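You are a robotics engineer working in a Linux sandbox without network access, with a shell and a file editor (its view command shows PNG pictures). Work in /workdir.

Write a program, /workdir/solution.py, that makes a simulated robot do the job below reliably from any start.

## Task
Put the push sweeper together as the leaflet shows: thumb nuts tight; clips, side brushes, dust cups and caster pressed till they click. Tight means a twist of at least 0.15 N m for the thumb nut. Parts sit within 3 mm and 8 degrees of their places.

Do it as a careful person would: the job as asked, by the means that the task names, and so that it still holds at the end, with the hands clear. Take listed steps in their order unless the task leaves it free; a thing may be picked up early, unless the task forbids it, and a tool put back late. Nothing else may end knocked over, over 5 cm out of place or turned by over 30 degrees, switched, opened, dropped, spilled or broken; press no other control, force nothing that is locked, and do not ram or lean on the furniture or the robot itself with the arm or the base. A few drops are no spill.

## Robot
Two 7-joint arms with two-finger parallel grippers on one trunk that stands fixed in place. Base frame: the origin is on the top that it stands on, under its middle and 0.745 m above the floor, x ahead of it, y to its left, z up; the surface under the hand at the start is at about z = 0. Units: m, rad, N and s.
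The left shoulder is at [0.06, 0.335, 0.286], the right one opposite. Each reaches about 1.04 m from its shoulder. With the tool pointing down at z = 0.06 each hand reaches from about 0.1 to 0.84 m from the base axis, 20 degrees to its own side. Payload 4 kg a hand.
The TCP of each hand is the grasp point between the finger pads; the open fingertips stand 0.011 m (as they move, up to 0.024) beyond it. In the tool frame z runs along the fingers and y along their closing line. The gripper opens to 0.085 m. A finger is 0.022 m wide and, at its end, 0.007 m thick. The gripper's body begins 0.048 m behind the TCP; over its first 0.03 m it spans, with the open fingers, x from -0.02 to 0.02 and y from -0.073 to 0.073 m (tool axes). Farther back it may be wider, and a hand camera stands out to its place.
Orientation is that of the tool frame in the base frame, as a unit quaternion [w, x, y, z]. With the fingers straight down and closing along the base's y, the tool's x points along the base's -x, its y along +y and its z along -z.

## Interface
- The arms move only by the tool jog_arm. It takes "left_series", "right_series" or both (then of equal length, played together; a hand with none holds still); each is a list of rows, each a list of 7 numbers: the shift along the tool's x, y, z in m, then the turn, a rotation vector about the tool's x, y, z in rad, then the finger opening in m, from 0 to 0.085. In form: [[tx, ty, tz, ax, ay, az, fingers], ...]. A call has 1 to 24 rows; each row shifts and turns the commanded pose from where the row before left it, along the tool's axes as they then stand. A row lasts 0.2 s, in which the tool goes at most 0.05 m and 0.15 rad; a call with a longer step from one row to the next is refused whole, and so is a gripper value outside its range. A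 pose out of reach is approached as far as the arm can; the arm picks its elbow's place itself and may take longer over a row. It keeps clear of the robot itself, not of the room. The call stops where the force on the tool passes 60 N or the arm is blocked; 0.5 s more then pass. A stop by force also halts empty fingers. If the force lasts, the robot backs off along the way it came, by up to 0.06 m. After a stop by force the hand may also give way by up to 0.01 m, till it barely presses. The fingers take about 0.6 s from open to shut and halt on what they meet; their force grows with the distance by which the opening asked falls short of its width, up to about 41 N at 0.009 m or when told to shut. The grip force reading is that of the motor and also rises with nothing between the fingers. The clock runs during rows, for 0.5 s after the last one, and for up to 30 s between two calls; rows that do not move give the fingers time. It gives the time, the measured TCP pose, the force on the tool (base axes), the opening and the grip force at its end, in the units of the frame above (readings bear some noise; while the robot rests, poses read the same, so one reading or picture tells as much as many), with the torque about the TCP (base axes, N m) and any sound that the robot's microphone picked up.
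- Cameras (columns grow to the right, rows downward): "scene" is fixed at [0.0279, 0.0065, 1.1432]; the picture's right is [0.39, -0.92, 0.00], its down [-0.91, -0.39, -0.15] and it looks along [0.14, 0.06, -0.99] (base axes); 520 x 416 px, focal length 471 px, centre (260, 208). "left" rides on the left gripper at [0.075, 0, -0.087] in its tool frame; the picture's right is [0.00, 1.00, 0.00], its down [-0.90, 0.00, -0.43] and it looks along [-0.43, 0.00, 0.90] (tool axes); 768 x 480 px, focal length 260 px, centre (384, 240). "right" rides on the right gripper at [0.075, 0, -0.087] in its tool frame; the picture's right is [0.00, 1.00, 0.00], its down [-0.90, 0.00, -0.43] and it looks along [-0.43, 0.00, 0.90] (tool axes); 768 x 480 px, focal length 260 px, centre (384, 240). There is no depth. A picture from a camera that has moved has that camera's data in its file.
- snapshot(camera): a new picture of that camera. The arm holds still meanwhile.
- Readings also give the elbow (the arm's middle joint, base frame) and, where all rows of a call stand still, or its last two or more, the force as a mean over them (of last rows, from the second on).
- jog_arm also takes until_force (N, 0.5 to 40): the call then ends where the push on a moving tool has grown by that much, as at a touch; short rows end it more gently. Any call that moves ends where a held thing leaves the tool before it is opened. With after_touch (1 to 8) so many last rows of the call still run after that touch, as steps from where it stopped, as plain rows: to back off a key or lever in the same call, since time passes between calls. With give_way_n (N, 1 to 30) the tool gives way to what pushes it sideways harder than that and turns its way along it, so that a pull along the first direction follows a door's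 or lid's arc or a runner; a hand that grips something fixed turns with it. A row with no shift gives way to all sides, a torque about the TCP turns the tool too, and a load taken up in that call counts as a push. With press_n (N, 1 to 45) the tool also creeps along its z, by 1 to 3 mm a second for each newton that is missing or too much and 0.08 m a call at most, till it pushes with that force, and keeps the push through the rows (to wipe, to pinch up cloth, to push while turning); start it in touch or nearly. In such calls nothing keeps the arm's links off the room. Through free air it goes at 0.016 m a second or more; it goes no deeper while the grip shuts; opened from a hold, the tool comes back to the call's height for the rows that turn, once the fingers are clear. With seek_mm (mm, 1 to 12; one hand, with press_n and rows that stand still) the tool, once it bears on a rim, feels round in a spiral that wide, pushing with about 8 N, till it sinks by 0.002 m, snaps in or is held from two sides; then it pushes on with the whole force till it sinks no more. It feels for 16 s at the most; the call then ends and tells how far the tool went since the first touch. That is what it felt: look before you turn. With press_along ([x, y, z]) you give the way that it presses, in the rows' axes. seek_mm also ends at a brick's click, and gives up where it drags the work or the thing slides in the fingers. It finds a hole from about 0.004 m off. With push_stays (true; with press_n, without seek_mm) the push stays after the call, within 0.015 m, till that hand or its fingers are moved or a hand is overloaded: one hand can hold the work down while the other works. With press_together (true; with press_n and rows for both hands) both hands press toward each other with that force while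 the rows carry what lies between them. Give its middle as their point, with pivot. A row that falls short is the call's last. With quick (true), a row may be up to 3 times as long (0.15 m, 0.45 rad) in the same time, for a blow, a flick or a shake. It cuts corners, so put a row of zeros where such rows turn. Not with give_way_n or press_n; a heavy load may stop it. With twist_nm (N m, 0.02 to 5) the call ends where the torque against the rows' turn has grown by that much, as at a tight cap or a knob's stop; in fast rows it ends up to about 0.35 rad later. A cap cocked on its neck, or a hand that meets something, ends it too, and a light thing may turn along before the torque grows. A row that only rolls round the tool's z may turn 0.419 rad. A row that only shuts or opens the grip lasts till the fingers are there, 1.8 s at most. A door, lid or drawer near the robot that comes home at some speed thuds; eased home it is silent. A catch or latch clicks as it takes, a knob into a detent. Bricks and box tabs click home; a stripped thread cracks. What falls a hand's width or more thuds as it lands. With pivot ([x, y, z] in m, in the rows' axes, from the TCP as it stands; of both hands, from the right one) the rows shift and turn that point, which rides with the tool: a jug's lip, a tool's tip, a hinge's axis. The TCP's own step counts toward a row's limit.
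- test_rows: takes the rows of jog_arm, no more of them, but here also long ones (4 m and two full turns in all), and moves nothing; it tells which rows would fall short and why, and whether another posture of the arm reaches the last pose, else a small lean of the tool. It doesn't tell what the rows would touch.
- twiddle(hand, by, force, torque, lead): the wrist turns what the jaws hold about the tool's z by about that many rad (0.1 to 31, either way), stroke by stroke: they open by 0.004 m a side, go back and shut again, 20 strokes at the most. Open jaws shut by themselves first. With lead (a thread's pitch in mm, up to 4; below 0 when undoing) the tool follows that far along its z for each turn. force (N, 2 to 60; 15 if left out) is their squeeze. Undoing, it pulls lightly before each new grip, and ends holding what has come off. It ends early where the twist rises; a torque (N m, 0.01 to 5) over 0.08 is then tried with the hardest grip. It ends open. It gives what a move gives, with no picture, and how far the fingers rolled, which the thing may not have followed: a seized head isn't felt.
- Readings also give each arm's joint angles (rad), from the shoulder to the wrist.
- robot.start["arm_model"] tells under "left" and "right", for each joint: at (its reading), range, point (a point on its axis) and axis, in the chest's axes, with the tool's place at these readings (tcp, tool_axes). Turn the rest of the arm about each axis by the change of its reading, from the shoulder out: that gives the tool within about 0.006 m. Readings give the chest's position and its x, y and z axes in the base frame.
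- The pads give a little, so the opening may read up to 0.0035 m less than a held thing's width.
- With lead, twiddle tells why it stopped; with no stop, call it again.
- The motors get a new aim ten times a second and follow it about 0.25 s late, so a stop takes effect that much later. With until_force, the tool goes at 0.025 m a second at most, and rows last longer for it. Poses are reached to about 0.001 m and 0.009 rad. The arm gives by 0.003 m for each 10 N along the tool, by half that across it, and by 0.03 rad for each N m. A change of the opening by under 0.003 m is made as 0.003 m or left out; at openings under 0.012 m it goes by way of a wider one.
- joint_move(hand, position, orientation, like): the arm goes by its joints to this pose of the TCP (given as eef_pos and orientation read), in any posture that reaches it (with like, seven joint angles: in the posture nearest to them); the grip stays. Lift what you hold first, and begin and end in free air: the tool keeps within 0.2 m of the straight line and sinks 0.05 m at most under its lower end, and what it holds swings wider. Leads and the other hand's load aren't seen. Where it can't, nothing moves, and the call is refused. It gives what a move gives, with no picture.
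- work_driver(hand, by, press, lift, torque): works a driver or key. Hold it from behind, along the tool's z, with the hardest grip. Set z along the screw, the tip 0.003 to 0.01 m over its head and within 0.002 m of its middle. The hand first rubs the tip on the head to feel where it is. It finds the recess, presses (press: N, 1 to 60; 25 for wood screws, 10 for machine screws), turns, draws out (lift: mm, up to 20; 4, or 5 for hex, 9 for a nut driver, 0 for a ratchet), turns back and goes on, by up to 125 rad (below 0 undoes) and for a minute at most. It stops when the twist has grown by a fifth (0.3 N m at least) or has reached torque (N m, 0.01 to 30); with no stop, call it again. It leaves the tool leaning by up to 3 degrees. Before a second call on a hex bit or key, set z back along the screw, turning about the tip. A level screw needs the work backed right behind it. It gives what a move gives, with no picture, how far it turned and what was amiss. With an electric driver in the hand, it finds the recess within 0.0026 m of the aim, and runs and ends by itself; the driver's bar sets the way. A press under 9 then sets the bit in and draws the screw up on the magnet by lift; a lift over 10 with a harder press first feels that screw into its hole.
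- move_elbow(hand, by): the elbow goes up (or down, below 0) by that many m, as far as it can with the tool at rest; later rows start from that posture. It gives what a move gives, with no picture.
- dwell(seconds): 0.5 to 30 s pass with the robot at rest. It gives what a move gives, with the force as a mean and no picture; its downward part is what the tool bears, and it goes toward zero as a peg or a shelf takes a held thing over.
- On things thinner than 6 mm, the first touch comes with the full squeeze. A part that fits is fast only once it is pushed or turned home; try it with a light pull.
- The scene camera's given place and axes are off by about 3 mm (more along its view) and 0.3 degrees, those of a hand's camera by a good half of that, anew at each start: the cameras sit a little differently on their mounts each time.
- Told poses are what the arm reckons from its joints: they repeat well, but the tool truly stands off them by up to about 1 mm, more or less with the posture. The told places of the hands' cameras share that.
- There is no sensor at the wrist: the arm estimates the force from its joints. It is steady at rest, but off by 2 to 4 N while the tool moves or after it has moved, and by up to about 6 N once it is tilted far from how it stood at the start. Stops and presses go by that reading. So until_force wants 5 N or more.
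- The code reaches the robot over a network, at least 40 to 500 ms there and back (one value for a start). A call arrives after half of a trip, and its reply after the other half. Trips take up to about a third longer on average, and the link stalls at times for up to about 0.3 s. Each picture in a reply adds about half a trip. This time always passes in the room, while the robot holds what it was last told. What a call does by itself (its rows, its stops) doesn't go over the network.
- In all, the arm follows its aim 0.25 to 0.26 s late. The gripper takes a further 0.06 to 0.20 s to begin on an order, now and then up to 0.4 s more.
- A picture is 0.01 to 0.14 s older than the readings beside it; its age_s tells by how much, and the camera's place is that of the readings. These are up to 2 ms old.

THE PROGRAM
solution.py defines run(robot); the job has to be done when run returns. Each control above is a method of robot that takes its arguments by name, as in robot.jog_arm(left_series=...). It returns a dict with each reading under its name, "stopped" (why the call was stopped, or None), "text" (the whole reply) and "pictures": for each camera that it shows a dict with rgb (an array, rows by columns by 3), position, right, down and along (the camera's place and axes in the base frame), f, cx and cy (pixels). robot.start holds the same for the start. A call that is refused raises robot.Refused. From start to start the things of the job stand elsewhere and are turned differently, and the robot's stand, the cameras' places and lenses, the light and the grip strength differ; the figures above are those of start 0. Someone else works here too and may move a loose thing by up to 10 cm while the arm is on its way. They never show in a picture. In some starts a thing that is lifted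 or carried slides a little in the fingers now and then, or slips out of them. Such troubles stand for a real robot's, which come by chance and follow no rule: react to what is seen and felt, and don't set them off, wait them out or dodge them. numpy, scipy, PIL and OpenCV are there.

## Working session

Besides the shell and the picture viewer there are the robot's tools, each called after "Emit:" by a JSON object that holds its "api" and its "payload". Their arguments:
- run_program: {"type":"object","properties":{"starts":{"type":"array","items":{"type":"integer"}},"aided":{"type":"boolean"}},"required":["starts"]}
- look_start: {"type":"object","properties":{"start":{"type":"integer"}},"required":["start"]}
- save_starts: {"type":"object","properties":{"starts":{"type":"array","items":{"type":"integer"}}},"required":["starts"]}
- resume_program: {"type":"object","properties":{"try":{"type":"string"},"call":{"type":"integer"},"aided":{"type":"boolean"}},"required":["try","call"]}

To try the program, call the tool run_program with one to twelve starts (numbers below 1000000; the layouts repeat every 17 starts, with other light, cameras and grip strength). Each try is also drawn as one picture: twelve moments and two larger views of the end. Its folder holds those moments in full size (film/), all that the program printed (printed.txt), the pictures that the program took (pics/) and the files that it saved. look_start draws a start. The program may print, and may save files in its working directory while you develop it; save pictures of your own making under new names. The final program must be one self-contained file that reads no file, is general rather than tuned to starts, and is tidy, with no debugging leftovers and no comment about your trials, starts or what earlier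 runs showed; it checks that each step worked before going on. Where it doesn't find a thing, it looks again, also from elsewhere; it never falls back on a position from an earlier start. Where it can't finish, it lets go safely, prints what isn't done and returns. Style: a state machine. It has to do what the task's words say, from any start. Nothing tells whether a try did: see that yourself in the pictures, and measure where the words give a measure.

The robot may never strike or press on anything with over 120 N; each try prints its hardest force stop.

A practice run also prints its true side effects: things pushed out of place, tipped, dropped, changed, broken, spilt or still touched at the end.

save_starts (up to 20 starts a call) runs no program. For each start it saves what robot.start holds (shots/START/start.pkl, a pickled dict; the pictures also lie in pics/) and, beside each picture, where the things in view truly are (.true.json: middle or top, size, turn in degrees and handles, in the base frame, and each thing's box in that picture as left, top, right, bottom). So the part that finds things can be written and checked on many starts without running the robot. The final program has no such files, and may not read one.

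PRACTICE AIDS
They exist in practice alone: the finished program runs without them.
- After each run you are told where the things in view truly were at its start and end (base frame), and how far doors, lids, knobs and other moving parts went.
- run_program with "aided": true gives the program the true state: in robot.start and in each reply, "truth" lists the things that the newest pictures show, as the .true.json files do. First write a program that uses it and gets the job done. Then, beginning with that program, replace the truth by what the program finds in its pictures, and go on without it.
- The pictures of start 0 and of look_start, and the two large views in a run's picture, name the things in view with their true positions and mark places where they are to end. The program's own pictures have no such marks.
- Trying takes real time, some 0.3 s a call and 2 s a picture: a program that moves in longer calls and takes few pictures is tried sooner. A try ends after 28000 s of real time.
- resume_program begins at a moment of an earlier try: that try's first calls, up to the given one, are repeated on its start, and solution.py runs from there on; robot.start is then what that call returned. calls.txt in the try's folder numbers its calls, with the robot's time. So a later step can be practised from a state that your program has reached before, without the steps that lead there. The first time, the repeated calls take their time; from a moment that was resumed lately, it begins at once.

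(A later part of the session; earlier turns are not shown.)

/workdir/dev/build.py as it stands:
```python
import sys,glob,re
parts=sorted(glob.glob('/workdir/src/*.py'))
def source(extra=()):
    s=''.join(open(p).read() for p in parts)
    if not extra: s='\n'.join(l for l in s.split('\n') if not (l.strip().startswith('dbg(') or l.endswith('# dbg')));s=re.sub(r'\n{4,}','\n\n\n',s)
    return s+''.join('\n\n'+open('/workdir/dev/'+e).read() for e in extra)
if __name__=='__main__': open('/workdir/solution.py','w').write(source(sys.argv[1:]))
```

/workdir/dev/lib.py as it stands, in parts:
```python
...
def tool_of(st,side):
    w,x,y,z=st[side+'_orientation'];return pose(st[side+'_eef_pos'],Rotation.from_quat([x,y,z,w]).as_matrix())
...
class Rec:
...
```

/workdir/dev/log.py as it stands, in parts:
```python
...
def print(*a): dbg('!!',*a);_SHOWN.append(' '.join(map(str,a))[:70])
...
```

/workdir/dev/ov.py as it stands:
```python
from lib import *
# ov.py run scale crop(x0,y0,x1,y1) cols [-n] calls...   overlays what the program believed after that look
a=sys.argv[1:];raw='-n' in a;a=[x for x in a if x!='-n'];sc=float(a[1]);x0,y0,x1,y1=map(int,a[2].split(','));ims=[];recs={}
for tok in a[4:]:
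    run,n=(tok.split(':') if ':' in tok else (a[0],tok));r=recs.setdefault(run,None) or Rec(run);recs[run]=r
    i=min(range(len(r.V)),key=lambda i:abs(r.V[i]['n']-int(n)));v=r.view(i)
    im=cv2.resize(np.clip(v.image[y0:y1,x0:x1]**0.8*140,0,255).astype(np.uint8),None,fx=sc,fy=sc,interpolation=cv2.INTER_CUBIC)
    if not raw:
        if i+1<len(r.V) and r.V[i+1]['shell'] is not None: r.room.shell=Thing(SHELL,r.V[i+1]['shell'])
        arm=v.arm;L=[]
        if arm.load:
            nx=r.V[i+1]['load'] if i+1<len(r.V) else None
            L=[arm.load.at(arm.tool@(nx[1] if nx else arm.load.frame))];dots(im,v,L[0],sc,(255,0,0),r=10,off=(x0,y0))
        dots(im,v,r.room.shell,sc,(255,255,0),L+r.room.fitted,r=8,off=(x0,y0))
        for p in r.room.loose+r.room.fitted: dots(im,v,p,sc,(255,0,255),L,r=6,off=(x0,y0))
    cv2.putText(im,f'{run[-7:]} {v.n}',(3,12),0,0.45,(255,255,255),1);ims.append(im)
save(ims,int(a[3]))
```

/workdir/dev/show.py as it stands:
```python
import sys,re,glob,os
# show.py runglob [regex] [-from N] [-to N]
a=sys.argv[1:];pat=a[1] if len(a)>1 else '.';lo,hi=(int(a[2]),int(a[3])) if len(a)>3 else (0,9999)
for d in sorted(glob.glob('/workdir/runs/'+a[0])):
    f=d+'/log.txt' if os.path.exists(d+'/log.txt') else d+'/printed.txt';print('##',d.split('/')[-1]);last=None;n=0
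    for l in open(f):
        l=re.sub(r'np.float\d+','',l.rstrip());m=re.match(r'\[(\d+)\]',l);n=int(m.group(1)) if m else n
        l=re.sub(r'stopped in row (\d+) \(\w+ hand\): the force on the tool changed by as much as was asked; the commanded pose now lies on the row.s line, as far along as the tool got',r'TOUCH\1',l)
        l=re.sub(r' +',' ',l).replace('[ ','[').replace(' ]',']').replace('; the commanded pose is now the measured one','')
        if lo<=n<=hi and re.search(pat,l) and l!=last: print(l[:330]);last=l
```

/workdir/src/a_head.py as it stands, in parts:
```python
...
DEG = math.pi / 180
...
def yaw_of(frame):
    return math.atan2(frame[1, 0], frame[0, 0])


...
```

```bash
cd /workdir; cat src/e_views.py src/c_shapes.py
```

```text
# ---------------------------------------------------------------- pictures, and fitting shapes to them

SWEEP_REACH = 30


class Viewpoint:
    """A hand camera's place, with the things that block its sight."""

    def __init__(self, frame, blockers):
        self.frame, self.blockers = frame, blockers
        self.focal, self.middle = FOCAL, PICTURE_SIZE / 2 - 0.5

    @property
    def eye(self):
        return self.frame[:3, 3]

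    def project(self, points):
        local = apply(inverse(self.frame), points)
        return local[..., :2] / np.maximum(local[..., 2:], 0.01) * self.focal + self.middle

    def on_level(self, pixels, level):
        """Where the rays through these pixels meet a level plane."""
        rays = np.insert((pixels - self.middle) / self.focal, 2, 1, -1) @ self.frame[:3, :3].T
        return self.eye + rays * (level - self.eye[2]) / np.minimum(rays[..., 2:], -0.05)

    def shows(self, points, others=(), grow=1.5 * MM):
        pixels = self.project(points)
        ahead = (points - self.eye) @ self.frame[:3, 2] > 0.02
        result = ahead & ((pixels > 3) & (pixels < PICTURE_SIZE - 4)).all(1)
        for things, margin in ((self.blockers, grow), (others, -0.1 * MM)):
            for thing in things:
                result[result] = ~thing.hides(self.eye, points[result], margin)
        return result


class View(Viewpoint):
    """A picture, with its colours taken relative to the grey of the table."""

    def __init__(self, picture, mount, blockers):
        axes = Rotation.from_matrix(np.c_[picture["right"], picture["down"], picture["along"]]).as_matrix()
        self.told = pose(picture["position"], axes)
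        super().__init__(self.told @ mount, blockers)
        self.focal, self.middle = picture["f"], np.array([picture["cx"], picture["cy"]]) - 0.5
        image = cv2.GaussianBlur(picture["rgb"].astype(np.float32), (0, 0), 0.6)
        self.image = image / self.grey_of(image)
        soft = np.log(cv2.GaussianBlur(self.image, (0, 0), 1) + 0.15)
        self.tint = soft[..., [0, 2]] - soft[..., [1]]
        self.bright = np.log(cv2.GaussianBlur(self.image.mean(2), (0, 0), 0.7) + 0.02)
        self.light = 0.4 + 0.6 * cv2.GaussianBlur(self.image.mean(2), (0, 0), 6)
        self.grain = np.median(norm(np.diff(self.image[:240], axis=1)))
        self.edge_maps = None

    @staticmethod
    def grey_of(image):
        pixels = cv2.resize(image, None, fx=0.125, fy=0.125, interpolation=cv2.INTER_AREA).reshape(-1, 3) + 1
        pixels = pixels[pixels.sum(1) > 0.5 * np.percentile(pixels.sum(1), 80)]
        grey = np.ones(3, np.float32)
        for spread in (0.35, 0.2, 0.12):
            tint = np.ptp(np.log(pixels / grey), axis=1)
            grey = np.median(pixels[tint <= max(spread, np.percentile(tint, 10))], 0)
        return grey

    def sample(self, layer, pixels):
        column, row = np.clip(np.round(pixels), 0, PICTURE_SIZE - 1).astype(int).T
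        return layer[row.T, column.T]

    def strength(self, slope, light):
        """0 for a change of colour that may be grain, up to 1 for a clear edge."""
        return np.clip((slope - 1.2 * self.grain) / (0.11 * light), 0, 1)

    def edges_across(self, pixels, normals, reach):
        """Steps along each pixel's normal, and at each step: the strength of an edge there and its finer offset."""
        steps = np.arange(-reach - 1, reach + 1.01, 0.5)
        profile = 0
        for aside in (-1, 0, 1):
            line = (pixels + aside * normals[:, ::-1] * (1, -1))[:, None] + normals[:, None] * steps[:, None]
            profile = profile + cv2.remap(self.image, line.astype(np.float32), None, cv2.INTER_LINEAR,
                                          borderMode=cv2.BORDER_REPLICATE) / 3
        slope = norm(profile[:, 2:] - profile[:, :-2])
        strength = self.strength(slope, self.sample(self.light, pixels)[:, None])[:, 1:-1]
        before, here, after = slope[:, :-2], slope[:, 1:-1], slope[:, 2:]
        finer = np.clip(0.25 * (before - after) / np.minimum(before - 2 * here + after, -1e-6), -0.5, 0.5)
        return steps[2:-2], strength * ((here > before) & (here >= after)), finer

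    def nearest_edges(self, pixels, normals, reach):
        """How far along its normal each pixel has to go to an edge, and that edge's strength."""
        steps, strength, finer = self.edges_across(pixels, normals, reach)
        best = np.arange(len(pixels)), np.argmax(strength * np.exp(-1.4 * (steps / reach) ** 2), 1)
        return steps[best[1]] + finer[best], strength[best]

    def edges_facing(self):
        """Maps of the edges' strength, one for each of eight directions of their normal."""
        if self.edge_maps is None:
            right, down = (cv2.Sobel(self.image, -1, *order, scale=1 / 8) for order in ((1, 0), (0, 1)))
            slopes = [norm(right * math.cos(a) + down * math.sin(a)) for a in np.arange(8) * math.pi / 8]
            maps = [self.strength(slopes[k] - slopes[k - 4], 2 * self.light) for k in range(8)]
            self.edge_maps = np.array([np.pad(cv2.GaussianBlur(np.float32(m), (0, 0), 0.7), SWEEP_REACH) for m in maps])
        return self.edge_maps


class Outline:
    """The points on a thing's edges that a view shows."""

    def __init__(self, view, thing, others=(), most=2500):
        self.view, shape = view, thing.shape
        facing = shape.in_sight(apply(inverse(thing.frame), view.eye))
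        facing = facing[::1 + len(facing) // most]
        chosen = facing[view.shows(apply(thing.frame, shape.points[facing]), others)]
        self.share = len(chosen) / max(len(facing), 1)
        self.points, self.steps = shape.points[chosen], shape.tangents[chosen] * shape.lengths[chosen, None]

    def __len__(self):
        return len(self.points)

    def drawn(self, frame):
        """Pixels, normals and the lengths of edge (px) that they stand for."""
        pixels = self.view.project(apply(frame, self.points))
        along = (self.view.project(apply(frame, self.points + 0.1 * self.steps)) - pixels) * 10
        return pixels, unit(along)[:, ::-1] * (1, -1), np.minimum(norm(along), 4)

    def rates(self, frame, normals, about):
        """How fast the points move along their normals (px), for shifts and for turns about a point."""
        points = apply(frame, self.points)
        local = apply(inverse(self.view.frame), points)
        pull = np.c_[normals, -np.sum(normals * local[:, :2], 1) / local[:, 2]] * self.view.focal / local[:, 2:]
        pull = pull @ self.view.frame[:3, :3].T
        return np.c_[pull, np.cross(points - about, pull)]

    def misfit(self, frame, reach, about):
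        """Gaps to the picture's edges (px), their weights and their rates."""
        pixels, normals, lengths = self.drawn(frame)
        gaps, strength = self.view.nearest_edges(pixels, normals, reach)
        return gaps, strength * lengths / 3, self.rates(frame, normals, about)

    def search(self, thing, spans, axes=np.eye(3)):
        """Tries a whole grid of small shifts and turns, within spans along and about these axes."""
        if len(self) < 8:
            return thing.frame
        basis = np.kron(np.eye(2), axes)
        pixels, normals, lengths = self.drawn(thing.frame)
        rates = self.rates(thing.frame, normals, thing.centre) @ basis
        counts = np.minimum(np.round(spans * np.sqrt(np.mean(rates ** 2, 0)) / 0.7), 10).astype(int)
        moves = np.stack(np.meshgrid(*[np.arange(-n, n + 1) / max(n, 1) for n in counts]), -1).reshape(-1, 6)
        some = slice(None, None, 1 + len(self) // 500)
        offsets = np.float32(rates[some] * spans) @ np.float32(moves.T)
        reach = int(min(np.abs(offsets).max(), 40)) + 2
        strength = np.float32(self.view.edges_across(pixels[some], normals[some], reach)[1])
        strength = cv2.GaussianBlur(strength, (9, 1), 1.8)
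        steps = np.clip(np.round(2 * (offsets + reach)).astype(np.int32), 0, 4 * reach)
        scores = lengths[some] @ np.take_along_axis(strength, steps, 1) * (1 - 0.04 * np.sum(moves ** 2, 1))
        return nudged(thing.frame, basis @ (moves[scores.argmax()] * spans), thing.centre)

    def slid(self, frame, shifts):
        """Roughly how well the outline lies on edges, for each of these shifts over the picture (whole px)."""
        maps, (pixels, normals, lengths) = self.view.edges_facing(), self.drawn(frame)
        strides = np.array([1, maps.shape[2]])
        facing = np.round(np.arctan2(normals[:, 1], normals[:, 0]) * 8 / math.pi).astype(int) % 8
        spots = (np.clip(np.round(pixels).astype(int), 0, PICTURE_SIZE - 1) + SWEEP_REACH) @ strides + facing * maps[0].size
        return np.float32(lengths / lengths.sum()) @ maps.take(spots[:, None] + np.clip(shifts, -SWEEP_REACH, SWEEP_REACH) @ strides)

    def agreement(self, frame):
        """The share of the outline that lies on edges of the picture."""
        if len(self) < 8:
            return 0.0
        pixels, normals, lengths = self.drawn(frame)
        gaps, strength = self.view.nearest_edges(pixels, normals, 2)
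        return float(lengths @ (strength * np.exp(-0.5 * (gaps / 0.8) ** 2)) / lengths.sum())


def robust_step(gaps, weights, rates, stiffness, so_far, scale):
    """The step that closes the gaps, disregarding odd ones, against springs that pull back to the first guess."""
    step = np.zeros(rates.shape[1])
    for _ in range(5):
        trust = weights / (1 + ((gaps - rates @ step) / scale) ** 2) ** 2
        step = np.linalg.solve(rates.T @ (rates * trust[:, None]) + np.diag(stiffness),
                               rates.T @ (trust * gaps) - stiffness * so_far)
    return step


def leeway(shifts_mm, turns_deg):
    return np.r_[np.multiply(shifts_mm, MM), np.multiply(turns_deg, DEG)] + 1e-7


ON_TABLE = leeway((20, 20, 0), (0, 0, 20))
UNCALIBRATED = leeway((20, 20, 4), (0.6, 0.6, 20))


def settle(outlines, thing, free, axes=np.eye(3), reaches=(4, 3, 2, 2)):
    """Moves a thing onto the edges in the views of its outlines, within a leeway along and about these axes."""
    frame, about = thing.frame, thing.centre
    basis, moved = np.kron(np.eye(2), axes), np.zeros(6)
    outlines = [outline for outline in outlines if len(outline) >= 8]
    for reach in reaches if outlines else ():
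        gaps, weights, rates = map(np.concatenate, zip(*(outline.misfit(frame, reach, about) for outline in outlines)))
        moved = moved + robust_step(gaps, weights, rates @ basis, free ** -2, moved, 0.3 * reach)
        frame = nudged(thing.frame, basis @ moved, about)
    return frame


def fit(view, thing, free=ON_TABLE, axes=np.eye(3), others=()):
    """A thing's frame, fitted to the picture, and how well it agrees with it."""
    outline = Outline(view, thing, others)
    frame = settle([outline], thing, free, axes)
    return frame, outline.agreement(frame)


def refit(view, thing, spans, free, axes=np.eye(3), others=()):
    """Like fit, for a thing that may be off by as much as the spans."""
    outline = Outline(view, thing, others)
    starts = thing, thing.at(outline.search(thing, spans, axes))
    frames = [settle([outline], start, free, axes, (3, 2, 2, 2)) for start in starts]
    return max(((frame, outline.agreement(frame)) for frame in frames), key=lambda result: result[1])


def sweep(view, thing, yaws, reach, others=()):
    """Turns a thing on the table and slides it over the picture by up to reach px; gives its best frame."""
    centre = thing.centre
    span = np.arange(-reach, reach + 1, 1 + reach // 10)
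    shifts = np.stack(np.meshgrid(span, span), -1).reshape(-1, 2)
    best, best_frame, outline, outline_yaw = -1, thing.frame, None, math.inf
    for yaw in yaws:
        frame = nudged(thing.frame, np.r_[0, 0, 0, 0, 0, yaw], centre)
        if abs(yaw - outline_yaw) > 20 * DEG:
            outline, outline_yaw = Outline(view, thing.at(frame), others, 300), yaw
        if len(outline) < 8:
            continue
        scores = outline.slid(frame, shifts)
        if scores.max() > best:
            best = scores.max()
            best_frame = shifted(frame, view.on_level(view.project(centre) + shifts[scores.argmax()], centre[2]) - centre)
    return best_frame


def calibrate(views, shell, mount):
    """Finds a camera's seat on its hand, from views of the shell that are turned differently."""
    about = shell.centre
    matrix = np.diag(np.r_[leeway((20, 20, 0.3), (0.15, 0.15, 10)), leeway((3, 3, 3), (0.4, 0.4, 0.4))] ** -2)
    vector, agreements = np.zeros(12), []
    for view in views:
        guess = sweep(view, shell, np.arange(-2, 2.1) * DEG, 9)
        frame, agreement = max((fit(view, shell.at(shifted(guess, (view.eye - about) * share)), UNCALIBRATED)
                                for share in (-0.015, 0, 0.015)), key=lambda result: result[1])
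        gaps, weights, rates = Outline(view, shell.at(frame)).misfit(frame, 2, about)
        weights = weights / (1 + (gaps / 0.6) ** 2) ** 2 * (agreement > 0.35)
        gaps = gaps + rates @ np.r_[shell.at(frame).centre - about, turn_of(frame @ inverse(shell.frame))]
        about_eye, axes = rates[:, 3:] + np.cross(about - view.eye, rates[:, :3]), view.frame[:3, :3]
        rates = np.c_[rates, -rates[:, :3] @ axes, -about_eye @ axes]
        matrix, vector = matrix + rates.T @ (rates * weights[:, None]), vector + rates.T @ (weights * gaps)
    step = np.linalg.solve(matrix, vector)
    frame, mount = nudged(shell.frame, step[:6], about), mount @ nudged(np.eye(4), step[6:], np.zeros(3))
    for view in views:
        view.frame = view.told @ mount
        agreements.append(Outline(view, shell.at(frame)).agreement(frame))
    return mount, flat_pose(*frame[:2, 3], yaw_of(frame)), min(agreements)


# ---------------------------------------------------------------- finding the shell and the leaflet

def table_grid(step):
    return np.mgrid[-0.4:0.9:step, -0.95:0.95:step, 0:1].reshape(3, -1).T, np.mgrid[-0.4:0.9:step, -0.95:0.95:step].shape[1:]


def find_shell(views):
    """The shell's frame and its agreement, from the teal that the views show on the table."""
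    step = 0.006
    cells, size = table_grid(step)
    cells[:, 2] = 0.012
    votes = np.zeros(len(cells), np.float32)
    for view in views:
        shown = np.flatnonzero(view.shows(cells))
        red, blue = view.sample(view.tint, view.project(cells[shown])).T
        votes[shown] += np.where((red < -0.25) & (blue > red + 0.15) & (blue < 0.15), 1, -1)
    votes = np.sign(votes).reshape(size)
    around = np.mgrid[-33:34, -33:34].reshape(2, -1).T * step
    best = -math.inf
    for yaw in np.arange(0, 180, 4) * DEG:
        beyond = (np.abs(around @ turn(EZ * yaw)[:2, :2]) - (0.095, 0.137)).max(1).reshape(67, 67)
        scores = cv2.filter2D(votes, -1, np.float32((beyond < 0) * 2.0 - (beyond < 0.025)))
        if scores.max() > best:
            best, guess = scores.max(), flat_pose(*cells[scores.argmax(), :2], yaw)
    view = max(views, key=lambda v: v.shows(apply(guess, SHELL.points[::20])).sum())
    trials = [sweep(view, Thing(SHELL, guess @ spun(EZ * flip)), np.arange(-6, 7, 1.5) * DEG, 9) for flip in (0, math.pi)]
    return max((fit(view, Thing(SHELL, frame)) for frame in trials), key=lambda result: result[1])


def find_leaflet(views, shell):
    """The leaflet's frame and how well its drawings are seen there; it stands somewhere beyond the shell."""
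    inked = [(s + ds, y + dy, 0) for s, y in LEAFLET_DRAWINGS for ds in (-8, 8) for dy in (-16, 0, 16)]
    blank = [(s, y, 0) for s in (9, 97, 169, 262, 290) for y in range(-200, 201, 40)]
    blank += [(s, y, 0) for s in (45, 133, 218) for y in (-250, -210, 210, 250)]
    spots = apply(LEAFLET_FACE, np.array(inked + blank) * MM)
    worth = np.r_[np.ones(len(inked)), np.full(len(blank), -len(inked) / len(blank))]
    colours = []
    for view in views:
        colourful = np.clip((norm(view.tint) - 0.1) / 0.1, 0, 1)
        pixels = np.mgrid[0:PICTURE_SIZE[1]:4, 0:PICTURE_SIZE[0]:4].reshape(2, -1)[::-1].T
        rays = np.insert((pixels - view.middle) / view.focal, 2, 1, 1)
        clear = view.shows(apply(view.frame, 0.25 * rays)).reshape(PICTURE_SIZE[::-1] // 4)
        clear = cv2.resize(clear.astype(np.float32), tuple(PICTURE_SIZE))
        colours.append((cv2.GaussianBlur(colourful, (0, 0), 2) - 0.4) * clear)

    def scores(places, yaw):
        points = places[:, None] + spots @ turn(EZ * yaw).T
        return sum(view.sample(colour, view.project(points)) for view, colour in zip(views, colours)) @ worth

    heading = math.atan2(*shell[1::-1, 3]) if shell[:2, 0] @ shell[:2, 3] < 0 else yaw_of(shell)
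    frame = flat_pose(*shell[:2, 3], heading) @ pose((0.27, 0, 0))
    for (depth, width, sway), step in (((0.15, 0.3, 36), 0.015), ((0.02, 0.02, 6), 0.004)):
        places = apply(frame, np.mgrid[-depth:depth:step, -width:width:step, 0:1].reshape(3, -1).T)
        yaws = yaw_of(frame) + np.linspace(-sway, sway, 13) * DEG
        table = np.array([scores(places, yaw) for yaw in yaws])
        k, j = np.unravel_index(table.argmax(), table.shape)
        frame = flat_pose(*places[j, :2], yaws[k])
    return frame, table.max() / len(inked)


# ---------------------------------------------------------------- the sweeper's parts
# The shell's frame lies on the table under its middle, with x toward the gears.

def shell_shape():
    outer, inner = rounded(95, 137, 30, 3), rounded(92.3, 134.3, 27.3, 3)
    solids = [prism(inner, 0, 4.2), rod(8, 4.2, 30, -69), rod(4, 30, 39, -69)]
    solids += [prism([outer[i - 1], outer[i], inner[i], inner[i - 1]], 0, 20) for i in range(len(outer))]
    for s in (1, -1):
        for x, y in ((6, 90), (28.4, 76), (61.1, 86.5)):
            solids += [rod(6.2, 4.2, 11, x, s * y), rod(3, 11, 27, x, s * y)]
        solids += [rod(7, 4.2, 31.5, 61.1, s * 27), rod(3, 31.5, 45.7, 61.1, s * 27),
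                   box(49.1, 73.1, s * 110.5, s * 115.5, 4.2, 31.5)]
        for y0, y1 in ((65, 104), (120.5, 128)):
            solids.append(box(-22.45, -15.55, s * y0, s * y1, 4.2, 28.1))
            for k in (1, -1):
                cheek = [(9, 4.2), (9, 37.2), (5.75, 37.2), (3.45, 34.1), (3.45, 4.2)]
                solids.append(prism([(k * x - 19, z) for x, z in cheek], s * y0, s * y1, 1))
        solids += [box(-22.45, -15.55, s * y, s * (y + 2), 28.1, 34.2) for y in (75, 94)]
        solids += [box(7.1, 24.4, s * 46.55, s * 50.35, 4.2, 20)]
        solids += [box(x, x + 2.8, s * 39.1, s * 46.55, 4.2, 20) for x in (7.1, 21.6)]
        solids += [box(-84.8, -51.1, s * y, s * (y + 2.8), 4.2, 14) for y in (17.5, 108.6)]
        solids += [box(x, x + 2.15, s * 20, s * 100, 4.2, top) for x, top in ((-48.15, 9), (-91.8, 12))]
    return Shape(solids, [mark(rectangle(29, 45, -30, 30), 4.4)], 2.5)


def gear_shape(teeth, radius, shaft=None):
    tooth = prism([(radius - 0.5, -1), (radius + 3.8, -0.4), (radius + 3.8, 0.4), (radius - 0.5, 1)], 0, 8)
    solids = [rod(radius, 0, 8), rod(7, 8, 20)] + [tooth.turned(EZ * k * math.tau / teeth) for k in range(teeth)]
    if shaft:
        return Shape(solids + [rod(5, 20, shaft)], [], 1.5)
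    return Shape(solids, [mark(circle(3.35), 20), mark(circle(3.35), 0, facing=-1)], 1.5)


def comb_shape():
    teeth = [box(-2, 2, y - 1.4, y + 1.4, 28, 37) for y in range(-42, 43, 6)]
    return Shape([box(-5, 5, -46, 46, 0, 28)] + teeth, [], 2)


def roller_shape():
    return Shape([rod(21.8, -60.5, 60.5, axis=1), rod(3, -74, -60.5, axis=1), rod(3, 60.5, 74, axis=1)], [], 2)


def wheel_shape():
    return Shape([rod(25.9, -6.6, 6.6, axis=1, sides=32)] + [rod(3, 6.6 * s, 14.2 * s, axis=1) for s in (1, -1)], [], 1.5)


def clip_shape():
    legs = [box(x, x + 3.6, -17, 17, 0, 8.4) for x in (-13.3, 9.7)]
    return Shape([box(-13.3, 13.3, -17, 17, 8.4, 16)] + legs, [], 1.5)


def cover_shape():
    holes = [mark(circle(radius, 0, s * y), level, facing=facing) for s in (1, -1)
             for radius, y in ((3.7, 27), (5.9, 86.5)) for level, facing in ((6, 1), (0, -1))]
    return Shape([prism(rounded(23, 117, 8, 4), 0, 6)], 3 * holes, 2)


def nut_shape():
    return Shape([rod(12.6, 0, 16)], [mark(circle(3.4), 16), mark(circle(3.4), 0, facing=-1)], 1.5)


def brush_shape():
    bristles = prism(rectangle(-2.2, 2.2, 5, 7), 12.9, 45.7, 0, rectangle(-6.1, 6.1, 14.4, 16.4))
    return Shape([rod(13.9, 0, 15)] + [bristles.turned(EZ * k * math.tau / 3) for k in range(3)],
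                 [mark(circle(5.3), 0, facing=-1)], 1.5)


def caster_shape():
    ball = [(8.3 * math.cos(angle), 18 + 8.3 * math.sin(angle)) for angle in (0.25, 0.65, 1.05, 1.55)]
    solids = [rod(radius, low, high, top=top) for (radius, low), (top, high) in zip(ball, ball[1:])]
    return Shape([rod(11, 0, 18.7), rod(11, 18.7, 20.1, top=9.8)] + solids, 2 * [mark(circle(4.5), 0, facing=-1)], 1.5)


def cup_shape():
    arrow = [(-10.8, -3.65), (-1.3, -3.65), (-1.3, -10.7), (10.7, 0), (-1.3, 10.7), (-1.3, 3.65), (-10.8, 3.65)]
    mouth = mark(rectangle(-40.8, 40.8, 7.5, 31.5), 20, 0)
    return Shape([box(-20, 20, -43.4, 43.4, 0, 34)], 2 * [mark(arrow, 34)] + [mouth], 2)


def cradle_shape(length, inner, outer):
    return Shape([box(-23, 23, -length, length, 0, 6)] + [box(-11, 11, s * inner, s * outer, 6, 38) for s in (1, -1)])


SHELL = shell_shape()
SHELL_BULK = Shape([prism(rounded(95, 137, 30, 3), 0, 20), box(-90, 85, -128, 128, 20, 58)])

# The leaflet's frame lies on the table under its lower edge, with x pointing away behind it.
LEAFLET_FACE = spun(-60 * DEG * EY)
LEAFLET = Shape([prism([(0, 0), (152, 265), (158, 265), (193, 0)], -213, 213, 1)])
LEAFLET_SHEET = Shape([box(6, 304, -210, 210, -1, 0)], [], 6)
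LEAFLET_DRAWINGS = ([(218, y) for y in range(-160, 161, 80)] + [(133, y) for y in (-160, 0, 80, 160)]
                    + [(45, 160), (50, 40), (50, -120)])
```

```bash
cd /workdir; python dev/show.py '015_start2' '.' 560 625 | cut -c1-420
```

```text
## 015_start2
[562] located thumb nut 0.65 [0.379 -0.171 0.008] up [0.008 -0.001 1.]
[562] CHOOSE 1164.0
[562] PLAN thumb nut right 0.4 [0.061 -0.027 0.037] [0.379 -0.171 0.008] w 25.2 lean 0 0
[562] APPROACH 1164.0
[564] notice ['side br0.76', 'dust cu0.78']
[564] seen 0 True [0. 0. 0.] [0. 0. 0.]
[564] GRASP 1166.8
[566] close 0.79 [0.2 -0.14 0.07] [0. -0. 0.5]
[575] width 24.5 missed [-0.11 0.48 0.22] [0.1 -0. -0.2] [-0.3 0.6 0.7]
[576] ALIGN 1183.2
[578] load 0.66 0.67 [0. -0. -0.5] 0.2 24.5
[578] seat [1.56 -1. -0.06] [0. 0. 0.1]
[580] load 0.66 0.66 [0. -0. -0.5] 0.1 24.5
[580] seat [-0.18 -0.36 -0.1] [-0. 0. -0.]
[580] INSERT 1195.2
[582] insert 0 gap 6.1 [-0.1 0.2] [-1.6 -0.7 2.5]
[582] START_THREAD 1198.0
[583] started 5.6 [-2.9 -2.3 7.2] 0.01
[583] RELEASE 1203.2
[587] CHECK 1209.2
[588] placed thumb nut 1 [0.29 0.71] [-0.08 0.03 5.4] [-0.3 -0.1 0.1]
[588] SCREW_DOWN 1209.2
[591] placed thumb nut 1 [0.21 0.65] [0.11 0.04 5.66] [0. -0.1 0.1]
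[591] gap 12.4 shell yaw -1.1
[593] twiddle ['fingers rolled: 7.994', 'strokes: 3'] [-0.35 -0.42 -4.7] [0.2 -0.4 -81.3] 0.05 [-0.3 -0.5 -1.2]
[594] placed thumb nut 1 [0.27 0.76] [-0.04 0.11 4.19] [0.1 -0.1 -0.6]
[594] gap 4.5 shell yaw -1.3
[596] twiddle ['fingers rolled: 7.994', 'strokes: 4'] [-1.64 0.65 -1.77] [-0.2 -0.1 -81.9] 0.19 [0. 0. -1.3]
[597] shell 0.66 0.83 [2.92 2.36 0.19] [0. -0. -3.3]
[597] placed thumb nut 1 [0.32 0.77] [-0.08 0.27 3.04] [0.5 0. -1.5]
[597] gap 1.7 shell yaw -4.5
[599] twiddle ['fingers rolled: 0.192', 'strokes: 1', 'stopped: the grip shut on nothing'] [-0.03 0.17 -3.82] [1.3 0.3 -154.6] 0.149 [-0.5 -0.3 0.2]
[600] shell 0.45 0.28 [15. -10.9 0.01] [-0.1 0.1 -0.2]
[600] placed thumb nut 1 [0.08 0.26] [0.04 0.01 6.24] [0.1 0. 0.2]
[600] gap 3.8 shell yaw -4.5
[600] !! SCREW_DOWN: the thumb nut is not on its stud
[600] RECOVER 1324.2
[600] RELEASE 1324.2
[603] CHECK 1329.4
[604] shell 0.66 0.3 [26.98 -2.02 0.2] [0. -0.2 -0.9]
[604] placed thumb nut 1 [0.25 0.29] [-0.1 -0.07 3.87] [-0.2 0.1 -0.1]
[607] shell 0.89 0.24 [25.69 -0.89 0.09] [-0.1 0. -4.5]
[609] shell 0.8 0.5 [30.31 0.91 0.2] [-0. -0. 0.6]
[611] shell 0.96 0.52 [0.66 0.04 1.17] [-0.1 0.2 0.2]
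[611] placed thumb nut 3 [0.2 0.22 0.21 0.23] [0.14 -0.01 -2.2] [-0.1 0.5 0.4]
[611] !! the thumb nut doesn't sit in its place
[611] CHOOSE 1350.8
[611] SEARCH 1350.8
[620] located thumb nut 0.01 [-0.065 0.099 0.012] up [-1. 0. 0.]
[620] missed thumb nut [-0.184 0.145 0.012] 0.06
[620] notice []
[620] notice ['thumb n0.53^']
[620] missed thumb nut [-0.056 0.028 0.012] 0.13
[620] notice []
[620] CHOOSE 1380.3
[620] SEARCH 1380.3
```

```bash
cd /workdir; python dev/show.py '015_start0' 'twiddle|started|gap|gripped|let go|placed thumb|!!|PLAN thumb|SCREW|TIGHT' 500 790 | cut -c1-420
```

```text
## 015_start0
[524] insert 0 gap 0.2 [-0.2 0.4] [-0.2 1.9 -0.4]
[528] PLAN thumb nut left 0.5 [0.061 0.027 0.037] [0.291 -0.252 0.008] w 25.2 lean 0 0
[540] PLAN thumb nut left 0.49 [0.061 0.027 0.037] [0.292 -0.253 0.008] w 25.2 lean 0 0
[563] insert 0 gap 6.5 [0. 0.1] [-1.4 2.8 3.3]
[564] started 5.8 [-3. 3.4 10.4] 0.081
[569] placed thumb nut 1 [0.3 0.6] [-0.09 0.06 5.83] [0. -0.2 -0.7]
[569] SCREW_DOWN 1022.3
[572] placed thumb nut 1 [0.28 0.77] [-0.25 -0.01 5.49] [0.2 -0.1 -0.3]
[572] gap 12.3 shell yaw -0.6
[574] twiddle ['fingers rolled: 7.994', 'strokes: 4'] [-0.22 -0.08 -3.91] [-0.1 -0. 98.4] 0.09 [-0.2 1.5 -0.4]
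[575] placed thumb nut 1 [0.26 0.74] [-0.12 0.03 4.51] [0. 0.4 -0.2]
[575] gap 3.9 shell yaw -0.6
[577] twiddle ['fingers rolled: 7.994', 'strokes: 4'] [-0.46 -1.04 -2.12] [-0.2 0.3 98.1] -0.01 [0. -0.4 0.6]
[578] placed thumb nut 1 [0.34 0.76] [-0.13 0.12 3.23] [0.3 0.3 -0.8]
[578] gap 2.0 shell yaw -0.5
[580] twiddle ['fingers rolled: 7.994', 'strokes: 4'] [-0.42 -1.57 -2.35] [0.9 0.3 98.4] 0.019 [-0.1 -0.3 -0.3]
[581] placed thumb nut 1 [0.77 0.76] [-0.05 -0.03 1.84] [0.1 0.3 0.3]
[581] gap 2.2 shell yaw -0.4
[583] twiddle ['fingers rolled: 7.994', 'strokes: 4'] [-0.16 -0.81 -0.4] [-0.8 -0.5 98.1] 0.018 [0.1 1.7 0.1]
[584] placed thumb nut 1 [0.74 0.74] [-0.09 0.05 0.69] [-0.2 0.3 0.4]
[584] gap 0.7 shell yaw -0.4
[586] twiddle ['fingers rolled: 2.566', 'strokes: 3', 'stopped: the twist at the wrist rose to the torque asked for'] [0.35 -0.27 -0.48] [-0.4 0.4 94.1] -0.021 [0. 3.2 -1.7]
[587] placed thumb nut 1 [0.76 0.76] [-0.01 -0.03 0.21] [0.2 0.3 0.1]
[587] gap 0.4 shell yaw -1.0
[587] TIGHTEN 1205.8
[590] gripped -0.041 -0.03 [-1.4 2.6 6.7]
[600] let go 0.22 0.09
[601] placed thumb nut 1 [0.82 0.82] [0.12 -0.27 -0.11] [-0.2 0.2 0.2]
[601] gap -0.2 shell yaw -1.1
[604] placed thumb nut 1 [0.77 0.77] [-0.15 -0.03 -0.17] [0.4 0.4 0.5]
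[604] PLAN thumb nut right 2.24 staged [0.211 0.35 0.008] w 25.2 lean 15 15
[618] PLAN thumb nut right 2.24 staged [0.21 0.35 0.008] w 25.2 lean 15 15
[644] PLAN thumb nut left 0.59 [0.061 -0.027 0.037] [0.28 -0.229 0.008] w 25.2 lean 0 0
[656] PLAN thumb nut left 0.59 [0.061 -0.027 0.037] [0.28 -0.229 0.008] w 25.2 lean 0 0
[678] insert 0 gap 6.1 [0.2 -0.] [-1. 1.3 4.]
[679] started 5.7 [-0.7 3. 7.5] 0.23
[684] placed thumb nut 1 [0.31 0.7] [-0.03 -0.12 5.78] [-0.5 0.2 -0.]
[684] SCREW_DOWN 1376.3
[687] placed thumb nut 1 [0.22 0.72] [0.13 0.09 5.73] [0.7 -0.6 0.2]
[687] gap 12.3 shell yaw -1.0
[689] twiddle ['fingers rolled: 7.994', 'strokes: 3'] [-1.11 -0.3 -4.49] [0.2 -0.3 -81.8] 0.061 [0.7 1.1 -1.1]
[690] placed thumb nut 1 [0.25 0.72] [-0.03 0.13 4.54] [0.4 0.3 0.6]
[690] gap 4.4 shell yaw -1.9
[692] twiddle ['fingers rolled: 7.994', 'strokes: 4'] [0.09 -0.18 -3.17] [-0.2 0.4 -96.1] 0.01 [0.1 1.4 -0.4]
[693] placed thumb nut 1 [0.49 0.65] [-0.09 0.01 3.25] [-0.3 0.3 0.2]
[693] gap 3.3 shell yaw -2.7
[695] twiddle ['fingers rolled: 7.994', 'strokes: 4'] [1.91 -0.26 -2.49] [-0.5 0.2 -96.2] 0.029 [-0.4 -0.2 -0.3]
[696] placed thumb nut 1 [0.67 0.67] [0.02 -0.07 1.79] [0.1 0.4 0.1]
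[696] gap 2.3 shell yaw -2.6
[698] twiddle ['fingers rolled: 7.994', 'strokes: 4'] [0.5 0.35 -0.2] [0. 0.5 -97.] 0.16 [0.2 1.8 0.1]
[699] placed thumb nut 1 [0.59 0.6] [0.03 0.13 0.6] [0.3 0.1 -0.2]
[699] gap 0.3 shell yaw -2.8
[701] twiddle ['fingers rolled: 2.129', 'strokes: 3', 'stopped: the twist at the wrist rose to the torque asked for'] [1.05 -0.36 0.52] [-0.2 0.7 -99.2] 0.05 [-0.7 0.8 -1.7]
[702] placed thumb nut 1 [0.69 0.7] [0.02 0. 0.08] [0. 0.3 -0.1]
[702] gap -0.3 shell yaw -2.9
[702] TIGHTEN 1589.5
[705] gripped 0.04 0.05 [-0.6 1.9 6.]
[767] let go 0.04 0.05
[768] placed thumb nut 1 [0.62 0.62] [0.14 -0.02 0.25] [0.2 -0.2 -0.1]
[768] gap -0.4 shell yaw -2.9
[771] placed thumb nut 1 [0.74 0.74] [0.1 -0.01 0.41] [0.2 0.1 0.2]
```

```bash
cd /workdir/dev; cat > t30.py <<'E'
from lib import *
r=Rec(sys.argv[1]);C=r.log['calls']
print({s:np.array(r.log['start']['arm_model'][s]['range']).round(2).tolist() for s in('left',)})
for n in map(int,sys.argv[2:]):
    c,a,rep=C[n-1];side=a.get('hand') or a.get('camera') or ('left' if 'left_series' in a else 'right')
    T=tool_of(rep,side)
    print(n,c,{k:(v if 'series' not in k else (len(v),np.round(v[0],4).tolist())) for k,v in a.items()},'q',np.round(rep[side+'_joint angles'],2),'p',T[:3,3].round(4),'yaw',round(yaw_of(T)/DEG,1),'F',rep[side+'_wrist_force'],'M',rep[side+'_moment'],'w',rep[side+'_width'],[l for l in rep['text'].split('\n') if not l.startswith(('left','right','chest','time'))])
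E
python t30.py 015_start0 687 689 692 701 702 703 704 705 706 707 708 709 720 765 766 767; echo; python t30.py 015_start0 586 588 589 590 591 592 593 594 595 596 597 598 599 600
```

```text
{'left': [[-3.05, 3.05], [-2.2, 2.2], [-3.05, 3.05], [0.03, 2.53], [-3.05, 3.05], [-2.04, 2.04], [-3.05, 3.05]]}

{'left': [[-3.05, 3.05], [-2.2, 2.2], [-3.05, 3.05], [0.03, 2.53], [-3.05, 3.05], [-2.04, 2.04], [-3.05, 3.05]]}
586 twiddle {'hand': 'left', 'by': 8, 'force': 15, 'torque': 0.06, 'lead': 1.0} q [ 0.39  0.63 -0.42  1.98  0.41  0.61  0.57] p [0.37  0.073 0.064] yaw -94.5 F [0.0, 3.2, -1.7] M [-0.4, -0.01, -0.02] w 0.0376 ['fingers rolled: 2.566', 'strokes: 3', 'stopped: the twist at the wrist rose to the torque asked for']
588 jog_arm {'left_series': (17, [-0.0001, -0.0, 0.0, 0.0004, -0.0004, -0.0959, 0.0376])} q [ 0.7   0.58  0.03  1.98 -0.04  0.58 -0.62] p [0.371 0.074 0.065] yaw -0.9 F [-0.1, 1.7, -0.2] M [-0.11, -0.1, -0.04] w 0.0376 []
589 jog_arm {'left_series': (1, [0.0, 0.0, 0.0, 0.0, 0.0, 0.0, 0.0])} q [ 0.7   0.58  0.03  1.98 -0.04  0.58 -0.62] p [0.371 0.074 0.065] yaw -1.0 F [-0.1, 1.3, 0.0] M [-0.03, -0.07, -0.03] w 0.0244 []
590 jog_arm {'left_series': (2, [0.0, -0.0, 0.0017, 0.0, 0.0, 0.0, 0.0])} q [ 0.7   0.58  0.03  1.98 -0.04  0.58 -0.62] p [0.371 0.074 0.065] yaw -0.9 F [-1.4, 2.6, 6.7] M [-0.04, -0.03, -0.03] w 0.0244 []
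591 jog_arm {'left_series': (1, [-0.0, 0.0, 0.0, 0.0, -0.0, 0.03, 0.0])} q [ 0.7   0.58  0.03  1.98 -0.04  0.58 -0.61] p [0.371 0.074 0.064] yaw -2.1 F [-0.3, 2.1, 6.3] M [0.06, 0.15, 0.07] w 0.0244 []
592 jog_arm {'left_series': (1, [0.0, 0.0, 0.0, 0.0, 0.0, 0.03, 0.0])} q [ 0.7   0.58  0.02  1.98 -0.03  0.58 -0.58] p [0.371 0.074 0.064] yaw -4.0 F [-1.4, 1.6, 7.0] M [0.18, 0.01, 0.05] w 0.0244 []
593 jog_arm {'left_series': (1, [0.0, 0.0, 0.0, 0.0, 0.0, 0.03, 0.0])} q [ 0.69  0.58  0.01  1.98 -0.02  0.58 -0.57] p [0.371 0.074 0.064] yaw -5.5 F [-1.5, 2.4, 7.0] M [0.0, -0.02, 0.0] w 0.0244 []
594 jog_arm {'left_series': (1, [0.0, 0.0, 0.0, 0.0, -0.0, 0.03, 0.0])} q [ 0.68  0.58  0.    1.98 -0.01  0.58 -0.55] p [0.371 0.074 0.064] yaw -7.3 F [-0.6, 2.6, 6.3] M [-0.15, 0.15, 0.09] w 0.0244 []
595 jog_arm {'left_series': (1, [-0.0, 0.0, 0.0, 0.0, 0.0, 0.03, 0.0])} q [ 0.68  0.58 -0.    1.98 -0.    0.58 -0.52] p [0.371 0.074 0.064] yaw -9.1 F [-1.8, 3.2, 7.0] M [-0.16, -0.1, 0.09] w 0.0244 []
596 jog_arm {'left_series': (1, [0.0, 0.0, 0.0, 0.0, 0.0, 0.03, 0.0])} q [ 0.67  0.58 -0.01  1.98  0.    0.58 -0.5 ] p [0.371 0.074 0.064] yaw -10.8 F [-1.9, 3.8, 7.5] M [-0.13, -0.15, 0.05] w 0.0244 []
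597 jog_arm {'left_series': (1, [0.0, 0.0, 0.0, 0.0, -0.0, 0.03, 0.0])} q [ 0.66  0.58 -0.02  1.98  0.01  0.58 -0.48] p [0.371 0.074 0.064] yaw -12.4 F [-0.7, 3.7, 6.4] M [-0.08, 0.09, 0.17] w 0.0244 []
598 jog_arm {'left_series': (1, [-0.0, 0.0, 0.0, -0.0, 0.0, 0.03, 0.0])} q [ 0.66  0.58 -0.03  1.98  0.02  0.58 -0.46] p [0.371 0.074 0.064] yaw -14.2 F [-1.3, 3.2, 6.7] M [-0.07, 0.06, 0.29] w 0.0244 []
599 jog_arm {'left_series': (2, [-0.0, 0.0, -0.0015, 0.0, 0.0, 0.0, 0.0])} q [ 0.66  0.58 -0.03  1.98  0.02  0.57 -0.46] p [0.371 0.074 0.064] yaw -14.2 F [0.5, -0.3, 2.4] M [-0.05, 0.0, 0.22] w 0.0244 []
600 jog_arm {'left_series': (1, [0.0, 0.0, 0.0, 0.0, 0.0, 0.0, 0.0284])} q [ 0.66  0.58 -0.03  1.98  0.02  0.57 -0.46] p [0.371 0.075 0.064] yaw -14.2 F [0.3, 1.7, 0.0] M [0.02, 0.06, 0.09] w 0.0284 []Traceback (most recent call last):
  File "/workdir/dev/t30.py", line 6, in <module>
    T=tool_of(rep,side)
  File "/workdir/dev/lib.py", line 16, in tool_of
    w,x,y,z=st[side+'_orientation'];return pose(st[side+'_eef_pos'],Rotation.from_quat([x,y,z,w]).as_matrix())
            ~~^^^^^^^^^^^^^^^^^^^^^
KeyError: 'left_orientation'
```

```bash
cd /workdir/dev; python t30.py 015_start2 591 592 593 595 596 598 599 ; python ov.py 015_start2 1.5 184,140,584,480 3 591 594 597 600 604 611
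```

```text
{'left': [[-3.05, 3.05], [-2.2, 2.2], [-3.05, 3.05], [0.03, 2.53], [-3.05, 3.05], [-2.04, 2.04], [-3.05, 3.05]]}Traceback (most recent call last):
  File "/workdir/dev/t30.py", line 6, in <module>
    T=tool_of(rep,side)
  File "/workdir/dev/lib.py", line 16, in tool_of
    w,x,y,z=st[side+'_orientation'];return pose(st[side+'_eef_pos'],Rotation.from_quat([x,y,z,w]).as_matrix())
            ~~^^^^^^^^^^^^^^^^^^^^^
KeyError: 'right_orientation'
```

```bash
cd /workdir/dev; sed -i 's/^    T=tool_of(rep,side)/    if c=="snapshot": print(n,c);continue\n    T=tool_of(rep,side)/' t30.py; python t30.py 015_start0 686 688 689 691 692 701 703 704 705 706 707 708 709 720 765 766 767 | cut -c1-400; echo; python t30.py 015_start2 590 592 593 595 596 598 599 | cut -c1-400
```

```text
{'left': [[-3.05, 3.05], [-2.2, 2.2], [-3.05, 3.05], [0.03, 2.53], [-3.05, 3.05], [-2.04, 2.04], [-3.05, 3.05]]}
686 jog_arm {'left_series': (4, [-0.0, 0.0, 0.0094, 0.0, 0.0, 0.0, 0.0348])} q [ 0.8   0.61  0.02  1.85 -0.01  0.68 -1.8 ] p [0.37  0.02  0.077] yaw 58.9 F [1.3, 1.2, 1.1] M [-0.09, 0.14, 0.0] w 0.0344 []
688 jog_arm {'left_series': (1, [-0.0001, -0.0003, 0.0066, -0.0006, 0.0012, -0.0004, 0.0348])} q [ 0.8   0.62  0.02  1.86 -0.01  0.67 -1.8 ] p [0.37 0.02 0.07] yaw 58.9 F [0.6, 0.8, 0.9] M [-0.12, -0.01, 0.08] w 0.0344 []
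689 twiddle {'hand': 'left', 'by': 8, 'force': 15, 'torque': 0.06, 'lead': 1.0} q [ 0.17  0.91 -1.02  1.84  0.94  0.97  2.22] p [0.369 0.019 0.069] yaw 140.7 F [0.7, 1.1, -1.1] M [0.14, 0.13, 0.06] w 0.0376 ['fingers rolled: 7.994', 'strokes: 3']
691 jog_arm {'left_series': (15, [-0.0, -0.0001, -0.0, -0.0001, 0.0004, 0.0961, 0.0376])} q [ 0.14  1.66 -1.95  1.83  1.56  1.96  3.06] p [0.368 0.018 0.069] yaw 72.8 F [0.4, 0.8, 0.5] M [-0.04, 0.16, -0.02] w 0.0376 []
692 twiddle {'hand': 'left', 'by': 8, 'force': 15, 'torque': 0.06, 'lead': 1.0} q [ 0.2   0.89 -0.99  1.83  0.92  0.97  1.99] p [0.368 0.018 0.068] yaw 154.2 F [0.1, 1.4, -0.4] M [-0.14, 0.01, 0.01] w 0.0376 ['fingers rolled: 7.994', 'strokes: 4']
701 twiddle {'hand': 'left', 'by': 8, 'force': 15, 'torque': 0.06, 'lead': 1.0} q [ 0.13  1.02 -1.16  1.82  1.07  1.11  1.85] p [0.371 0.019 0.064] yaw 156.5 F [-0.7, 0.8, -1.7] M [-0.1, -0.01, 0.05] w 0.0372 ['fingers rolled: 2.129', 'strokes: 3', 'stopped: the twist at the wrist rose to the torque asked for']
703 jog_arm {'left_series': (18, [0.0, -0.0, -0.0, 0.0002, -0.0006, 0.0964, 0.0372])} q [ 0.17  1.73 -2.02  1.83  1.62  2.05  3.06] p [0.37  0.019 0.064] yaw 72.8 F [0.4, 2.1, -0.6] M [-0.15, -0.03, 0.04] w 0.0372 []
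704 jog_arm {'left_series': (1, [0.0, 0.0, 0.0, 0.0, 0.0, 0.0, 0.0])} q [ 0.17  1.73 -2.02  1.83  1.62  2.05  3.06] p [0.37  0.019 0.064] yaw 72.8 F [0.3, 1.4, 0.0] M [-0.13, -0.01, 0.04] w 0.0248 []
705 jog_arm {'left_series': (2, [-0.0, 0.0, 0.0017, 0.0, 0.0, 0.0, 0.0])} q [ 0.16  1.72 -2.01  1.83  1.61  2.03  3.06] p [0.37  0.019 0.064] yaw 72.8 F [-0.6, 1.9, 6.0] M [-0.07, 0.06, 0.05] w 0.0248 []
706 jog_arm {'left_series': (1, [-0.0, 0.0, 0.0, -0.0, 0.0, 0.03, 0.0])} q [ 0.16  1.72 -2.01  1.83  1.61  2.03  3.06] p [0.37  0.019 0.064] yaw 72.8 F [-0.7, 1.9, 6.1] M [-0.07, 0.04, 0.05] w 0.0248 []
707 jog_arm {'left_series': (1, [0.0, 0.0, 0.0, 0.0, -0.0, 0.03, 0.0])} q [ 0.17  1.73 -2.02  1.83  1.62  2.05  3.06] p [0.37  0.019 0.064] yaw 72.8 F [-1.0, 2.5, 6.4] M [-0.07, 0.01, 0.04] w 0.0248 []
708 jog_arm {'left_series': (1, [-0.0, 0.0, 0.0, -0.0, -0.0, 0.03, 0.0])} q [ 0.17  1.73 -2.02  1.83  1.62  2.05  3.06] p [0.37  0.019 0.064] yaw 72.8 F [-0.5, 2.3, 6.2] M [-0.06, 0.06, 0.04] w 0.0248 []
709 jog_arm {'left_series': (1, [0.0, 0.0, 0.0, -0.0, 0.0, 0.03, 0.0])} q [ 0.17  1.73 -2.02  1.83  1.62  2.05  3.06] p [0.37  0.018 0.064] yaw 72.8 F [-0.5, 2.4, 6.0] M [-0.06, 0.06, 0.03] w 0.0248 []
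720 jog_arm {'left_series': (1, [0.0, 0.0, 0.0, 0.0, 0.0, 0.03, 0.0])} q [ 0.17  1.73 -2.02  1.83  1.62  2.05  3.06] p [0.37  0.018 0.064] yaw 72.8 F [-0.6, 2.1, 6.1] M [-0.06, 0.0, 0.03] w 0.0248 []
765 jog_arm {'left_series': (1, [-0.0, 0.0, 0.0, 0.0, 0.0, 0.03, 0.0])} q [ 0.17  1.73 -2.02  1.83  1.62  2.04  3.06] p [0.37  0.018 0.064] yaw 72.8 F [-0.1, 1.7, 6.0] M [-0.08, -0.03, 0.02] w 0.0248 []
766 jog_arm {'left_series': (2, [-0.0, -0.0, -0.0015, 0.0, 0.0, 0.0, 0.0])} q [ 0.14  1.69 -1.96  1.84  1.59  1.98  3.06] p [0.37  0.018 0.064] yaw 72.8 F [2.3, 0.2, 2.0] M [-0.09, 0.0, 0.04] w 0.0248 []
767 jog_arm {'left_series': (1, [0.0, 0.0, 0.0, 0.0, 0.0, 0.0, 0.0288])} q [ 0.14  1.69 -1.96  1.84  1.59  1.98  3.06] p [0.369 0.018 0.064] yaw 72.8 F [0.8, 1.6, 0.3] M [-0.13, 0.04, 0.05] w 0.0284 []

{'left': [[-3.05, 3.05], [-2.2, 2.2], [-3.05, 3.05], [0.03, 2.53], [-3.05, 3.05], [-2.04, 2.04], [-3.05, 3.05]]}
590 jog_arm {'right_series': (4, [0.0, -0.0, 0.0094, 0.0, 0.0, 0.0, 0.0345])} q [ 0.96  0.79 -0.04  1.45  0.03  0.9   2.37] p [0.36  0.124 0.077] yaw -166.2 F [-1.0, -0.1, 0.3] M [-0.02, -0.13, 0.17] w 0.0343 []
592 jog_arm {'right_series': (1, [-0.0003, -0.0001, 0.0068, -0.0011, 0.0029, -0.0001, 0.0345])} q [ 0.96  0.8  -0.04  1.46  0.04  0.89  2.37] p [0.36  0.124 0.07 ] yaw -166.2 F [-0.4, -0.1, 0.1] M [0.04, 0.01, 0.34] w 0.0343 []
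593 twiddle {'hand': 'right', 'by': 8, 'force': 15, 'torque': 0.06, 'lead': 1.0} q [ 1.36  0.88  0.69  1.48 -0.62  1.   -2.  ] p [0.361 0.124 0.069] yaw -84.8 F [-0.3, -0.5, -1.2] M [0.05, 0.0, 0.05] w 0.0376 ['fingers rolled: 7.994', 'strokes: 3']
595 jog_arm {'right_series': (15, [-0.0, 0.0, 0.0, -0.0001, 0.0005, 0.0948, 0.0376])} q [ 1.61  1.25  1.45  1.48 -1.23  1.49 -3.06] p [0.361 0.124 0.07 ] yaw -165.9 F [-2.0, -0.2, -0.4] M [0.13, -0.2, 0.1] w 0.0376 []
596 twiddle {'hand': 'right', 'by': 8, 'force': 15, 'torque': 0.06, 'lead': 1.0} q [ 1.35  0.88  0.67  1.48 -0.62  1.   -1.99] p [0.362 0.125 0.067] yaw -84.3 F [0.0, 0.0, -1.3] M [-0.04, 0.04, 0.19] w 0.0372 ['fingers rolled: 7.994', 'strokes: 4']
598 jog_arm {'right_series': (15, [0.0001, 0.0, -0.0001, 0.0002, 0.0, 0.0991, 0.0372])} q [ 1.62  1.47  1.76  1.49 -1.48  1.77 -3.06] p [0.362 0.122 0.068] yaw -169.3 F [-0.9, -0.9, -0.6] M [0.19, -0.07, 0.09] w 0.0372 []
599 twiddle {'hand': 'right', 'by': 8, 'force': 15, 'torque': 0.06, 'lead': 1.0} q [ 1.62  1.21  1.39  1.5  -1.19  1.42 -0.44] p [0.362 0.123 0.069] yaw -14.9 F [-0.5, -0.3, 0.2] M [0.07, 0.05, 0.15] w 0.0 ['fingers rolled: 0.192', 'strokes: 1', 'stopped: the grip shut on nothing']
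```

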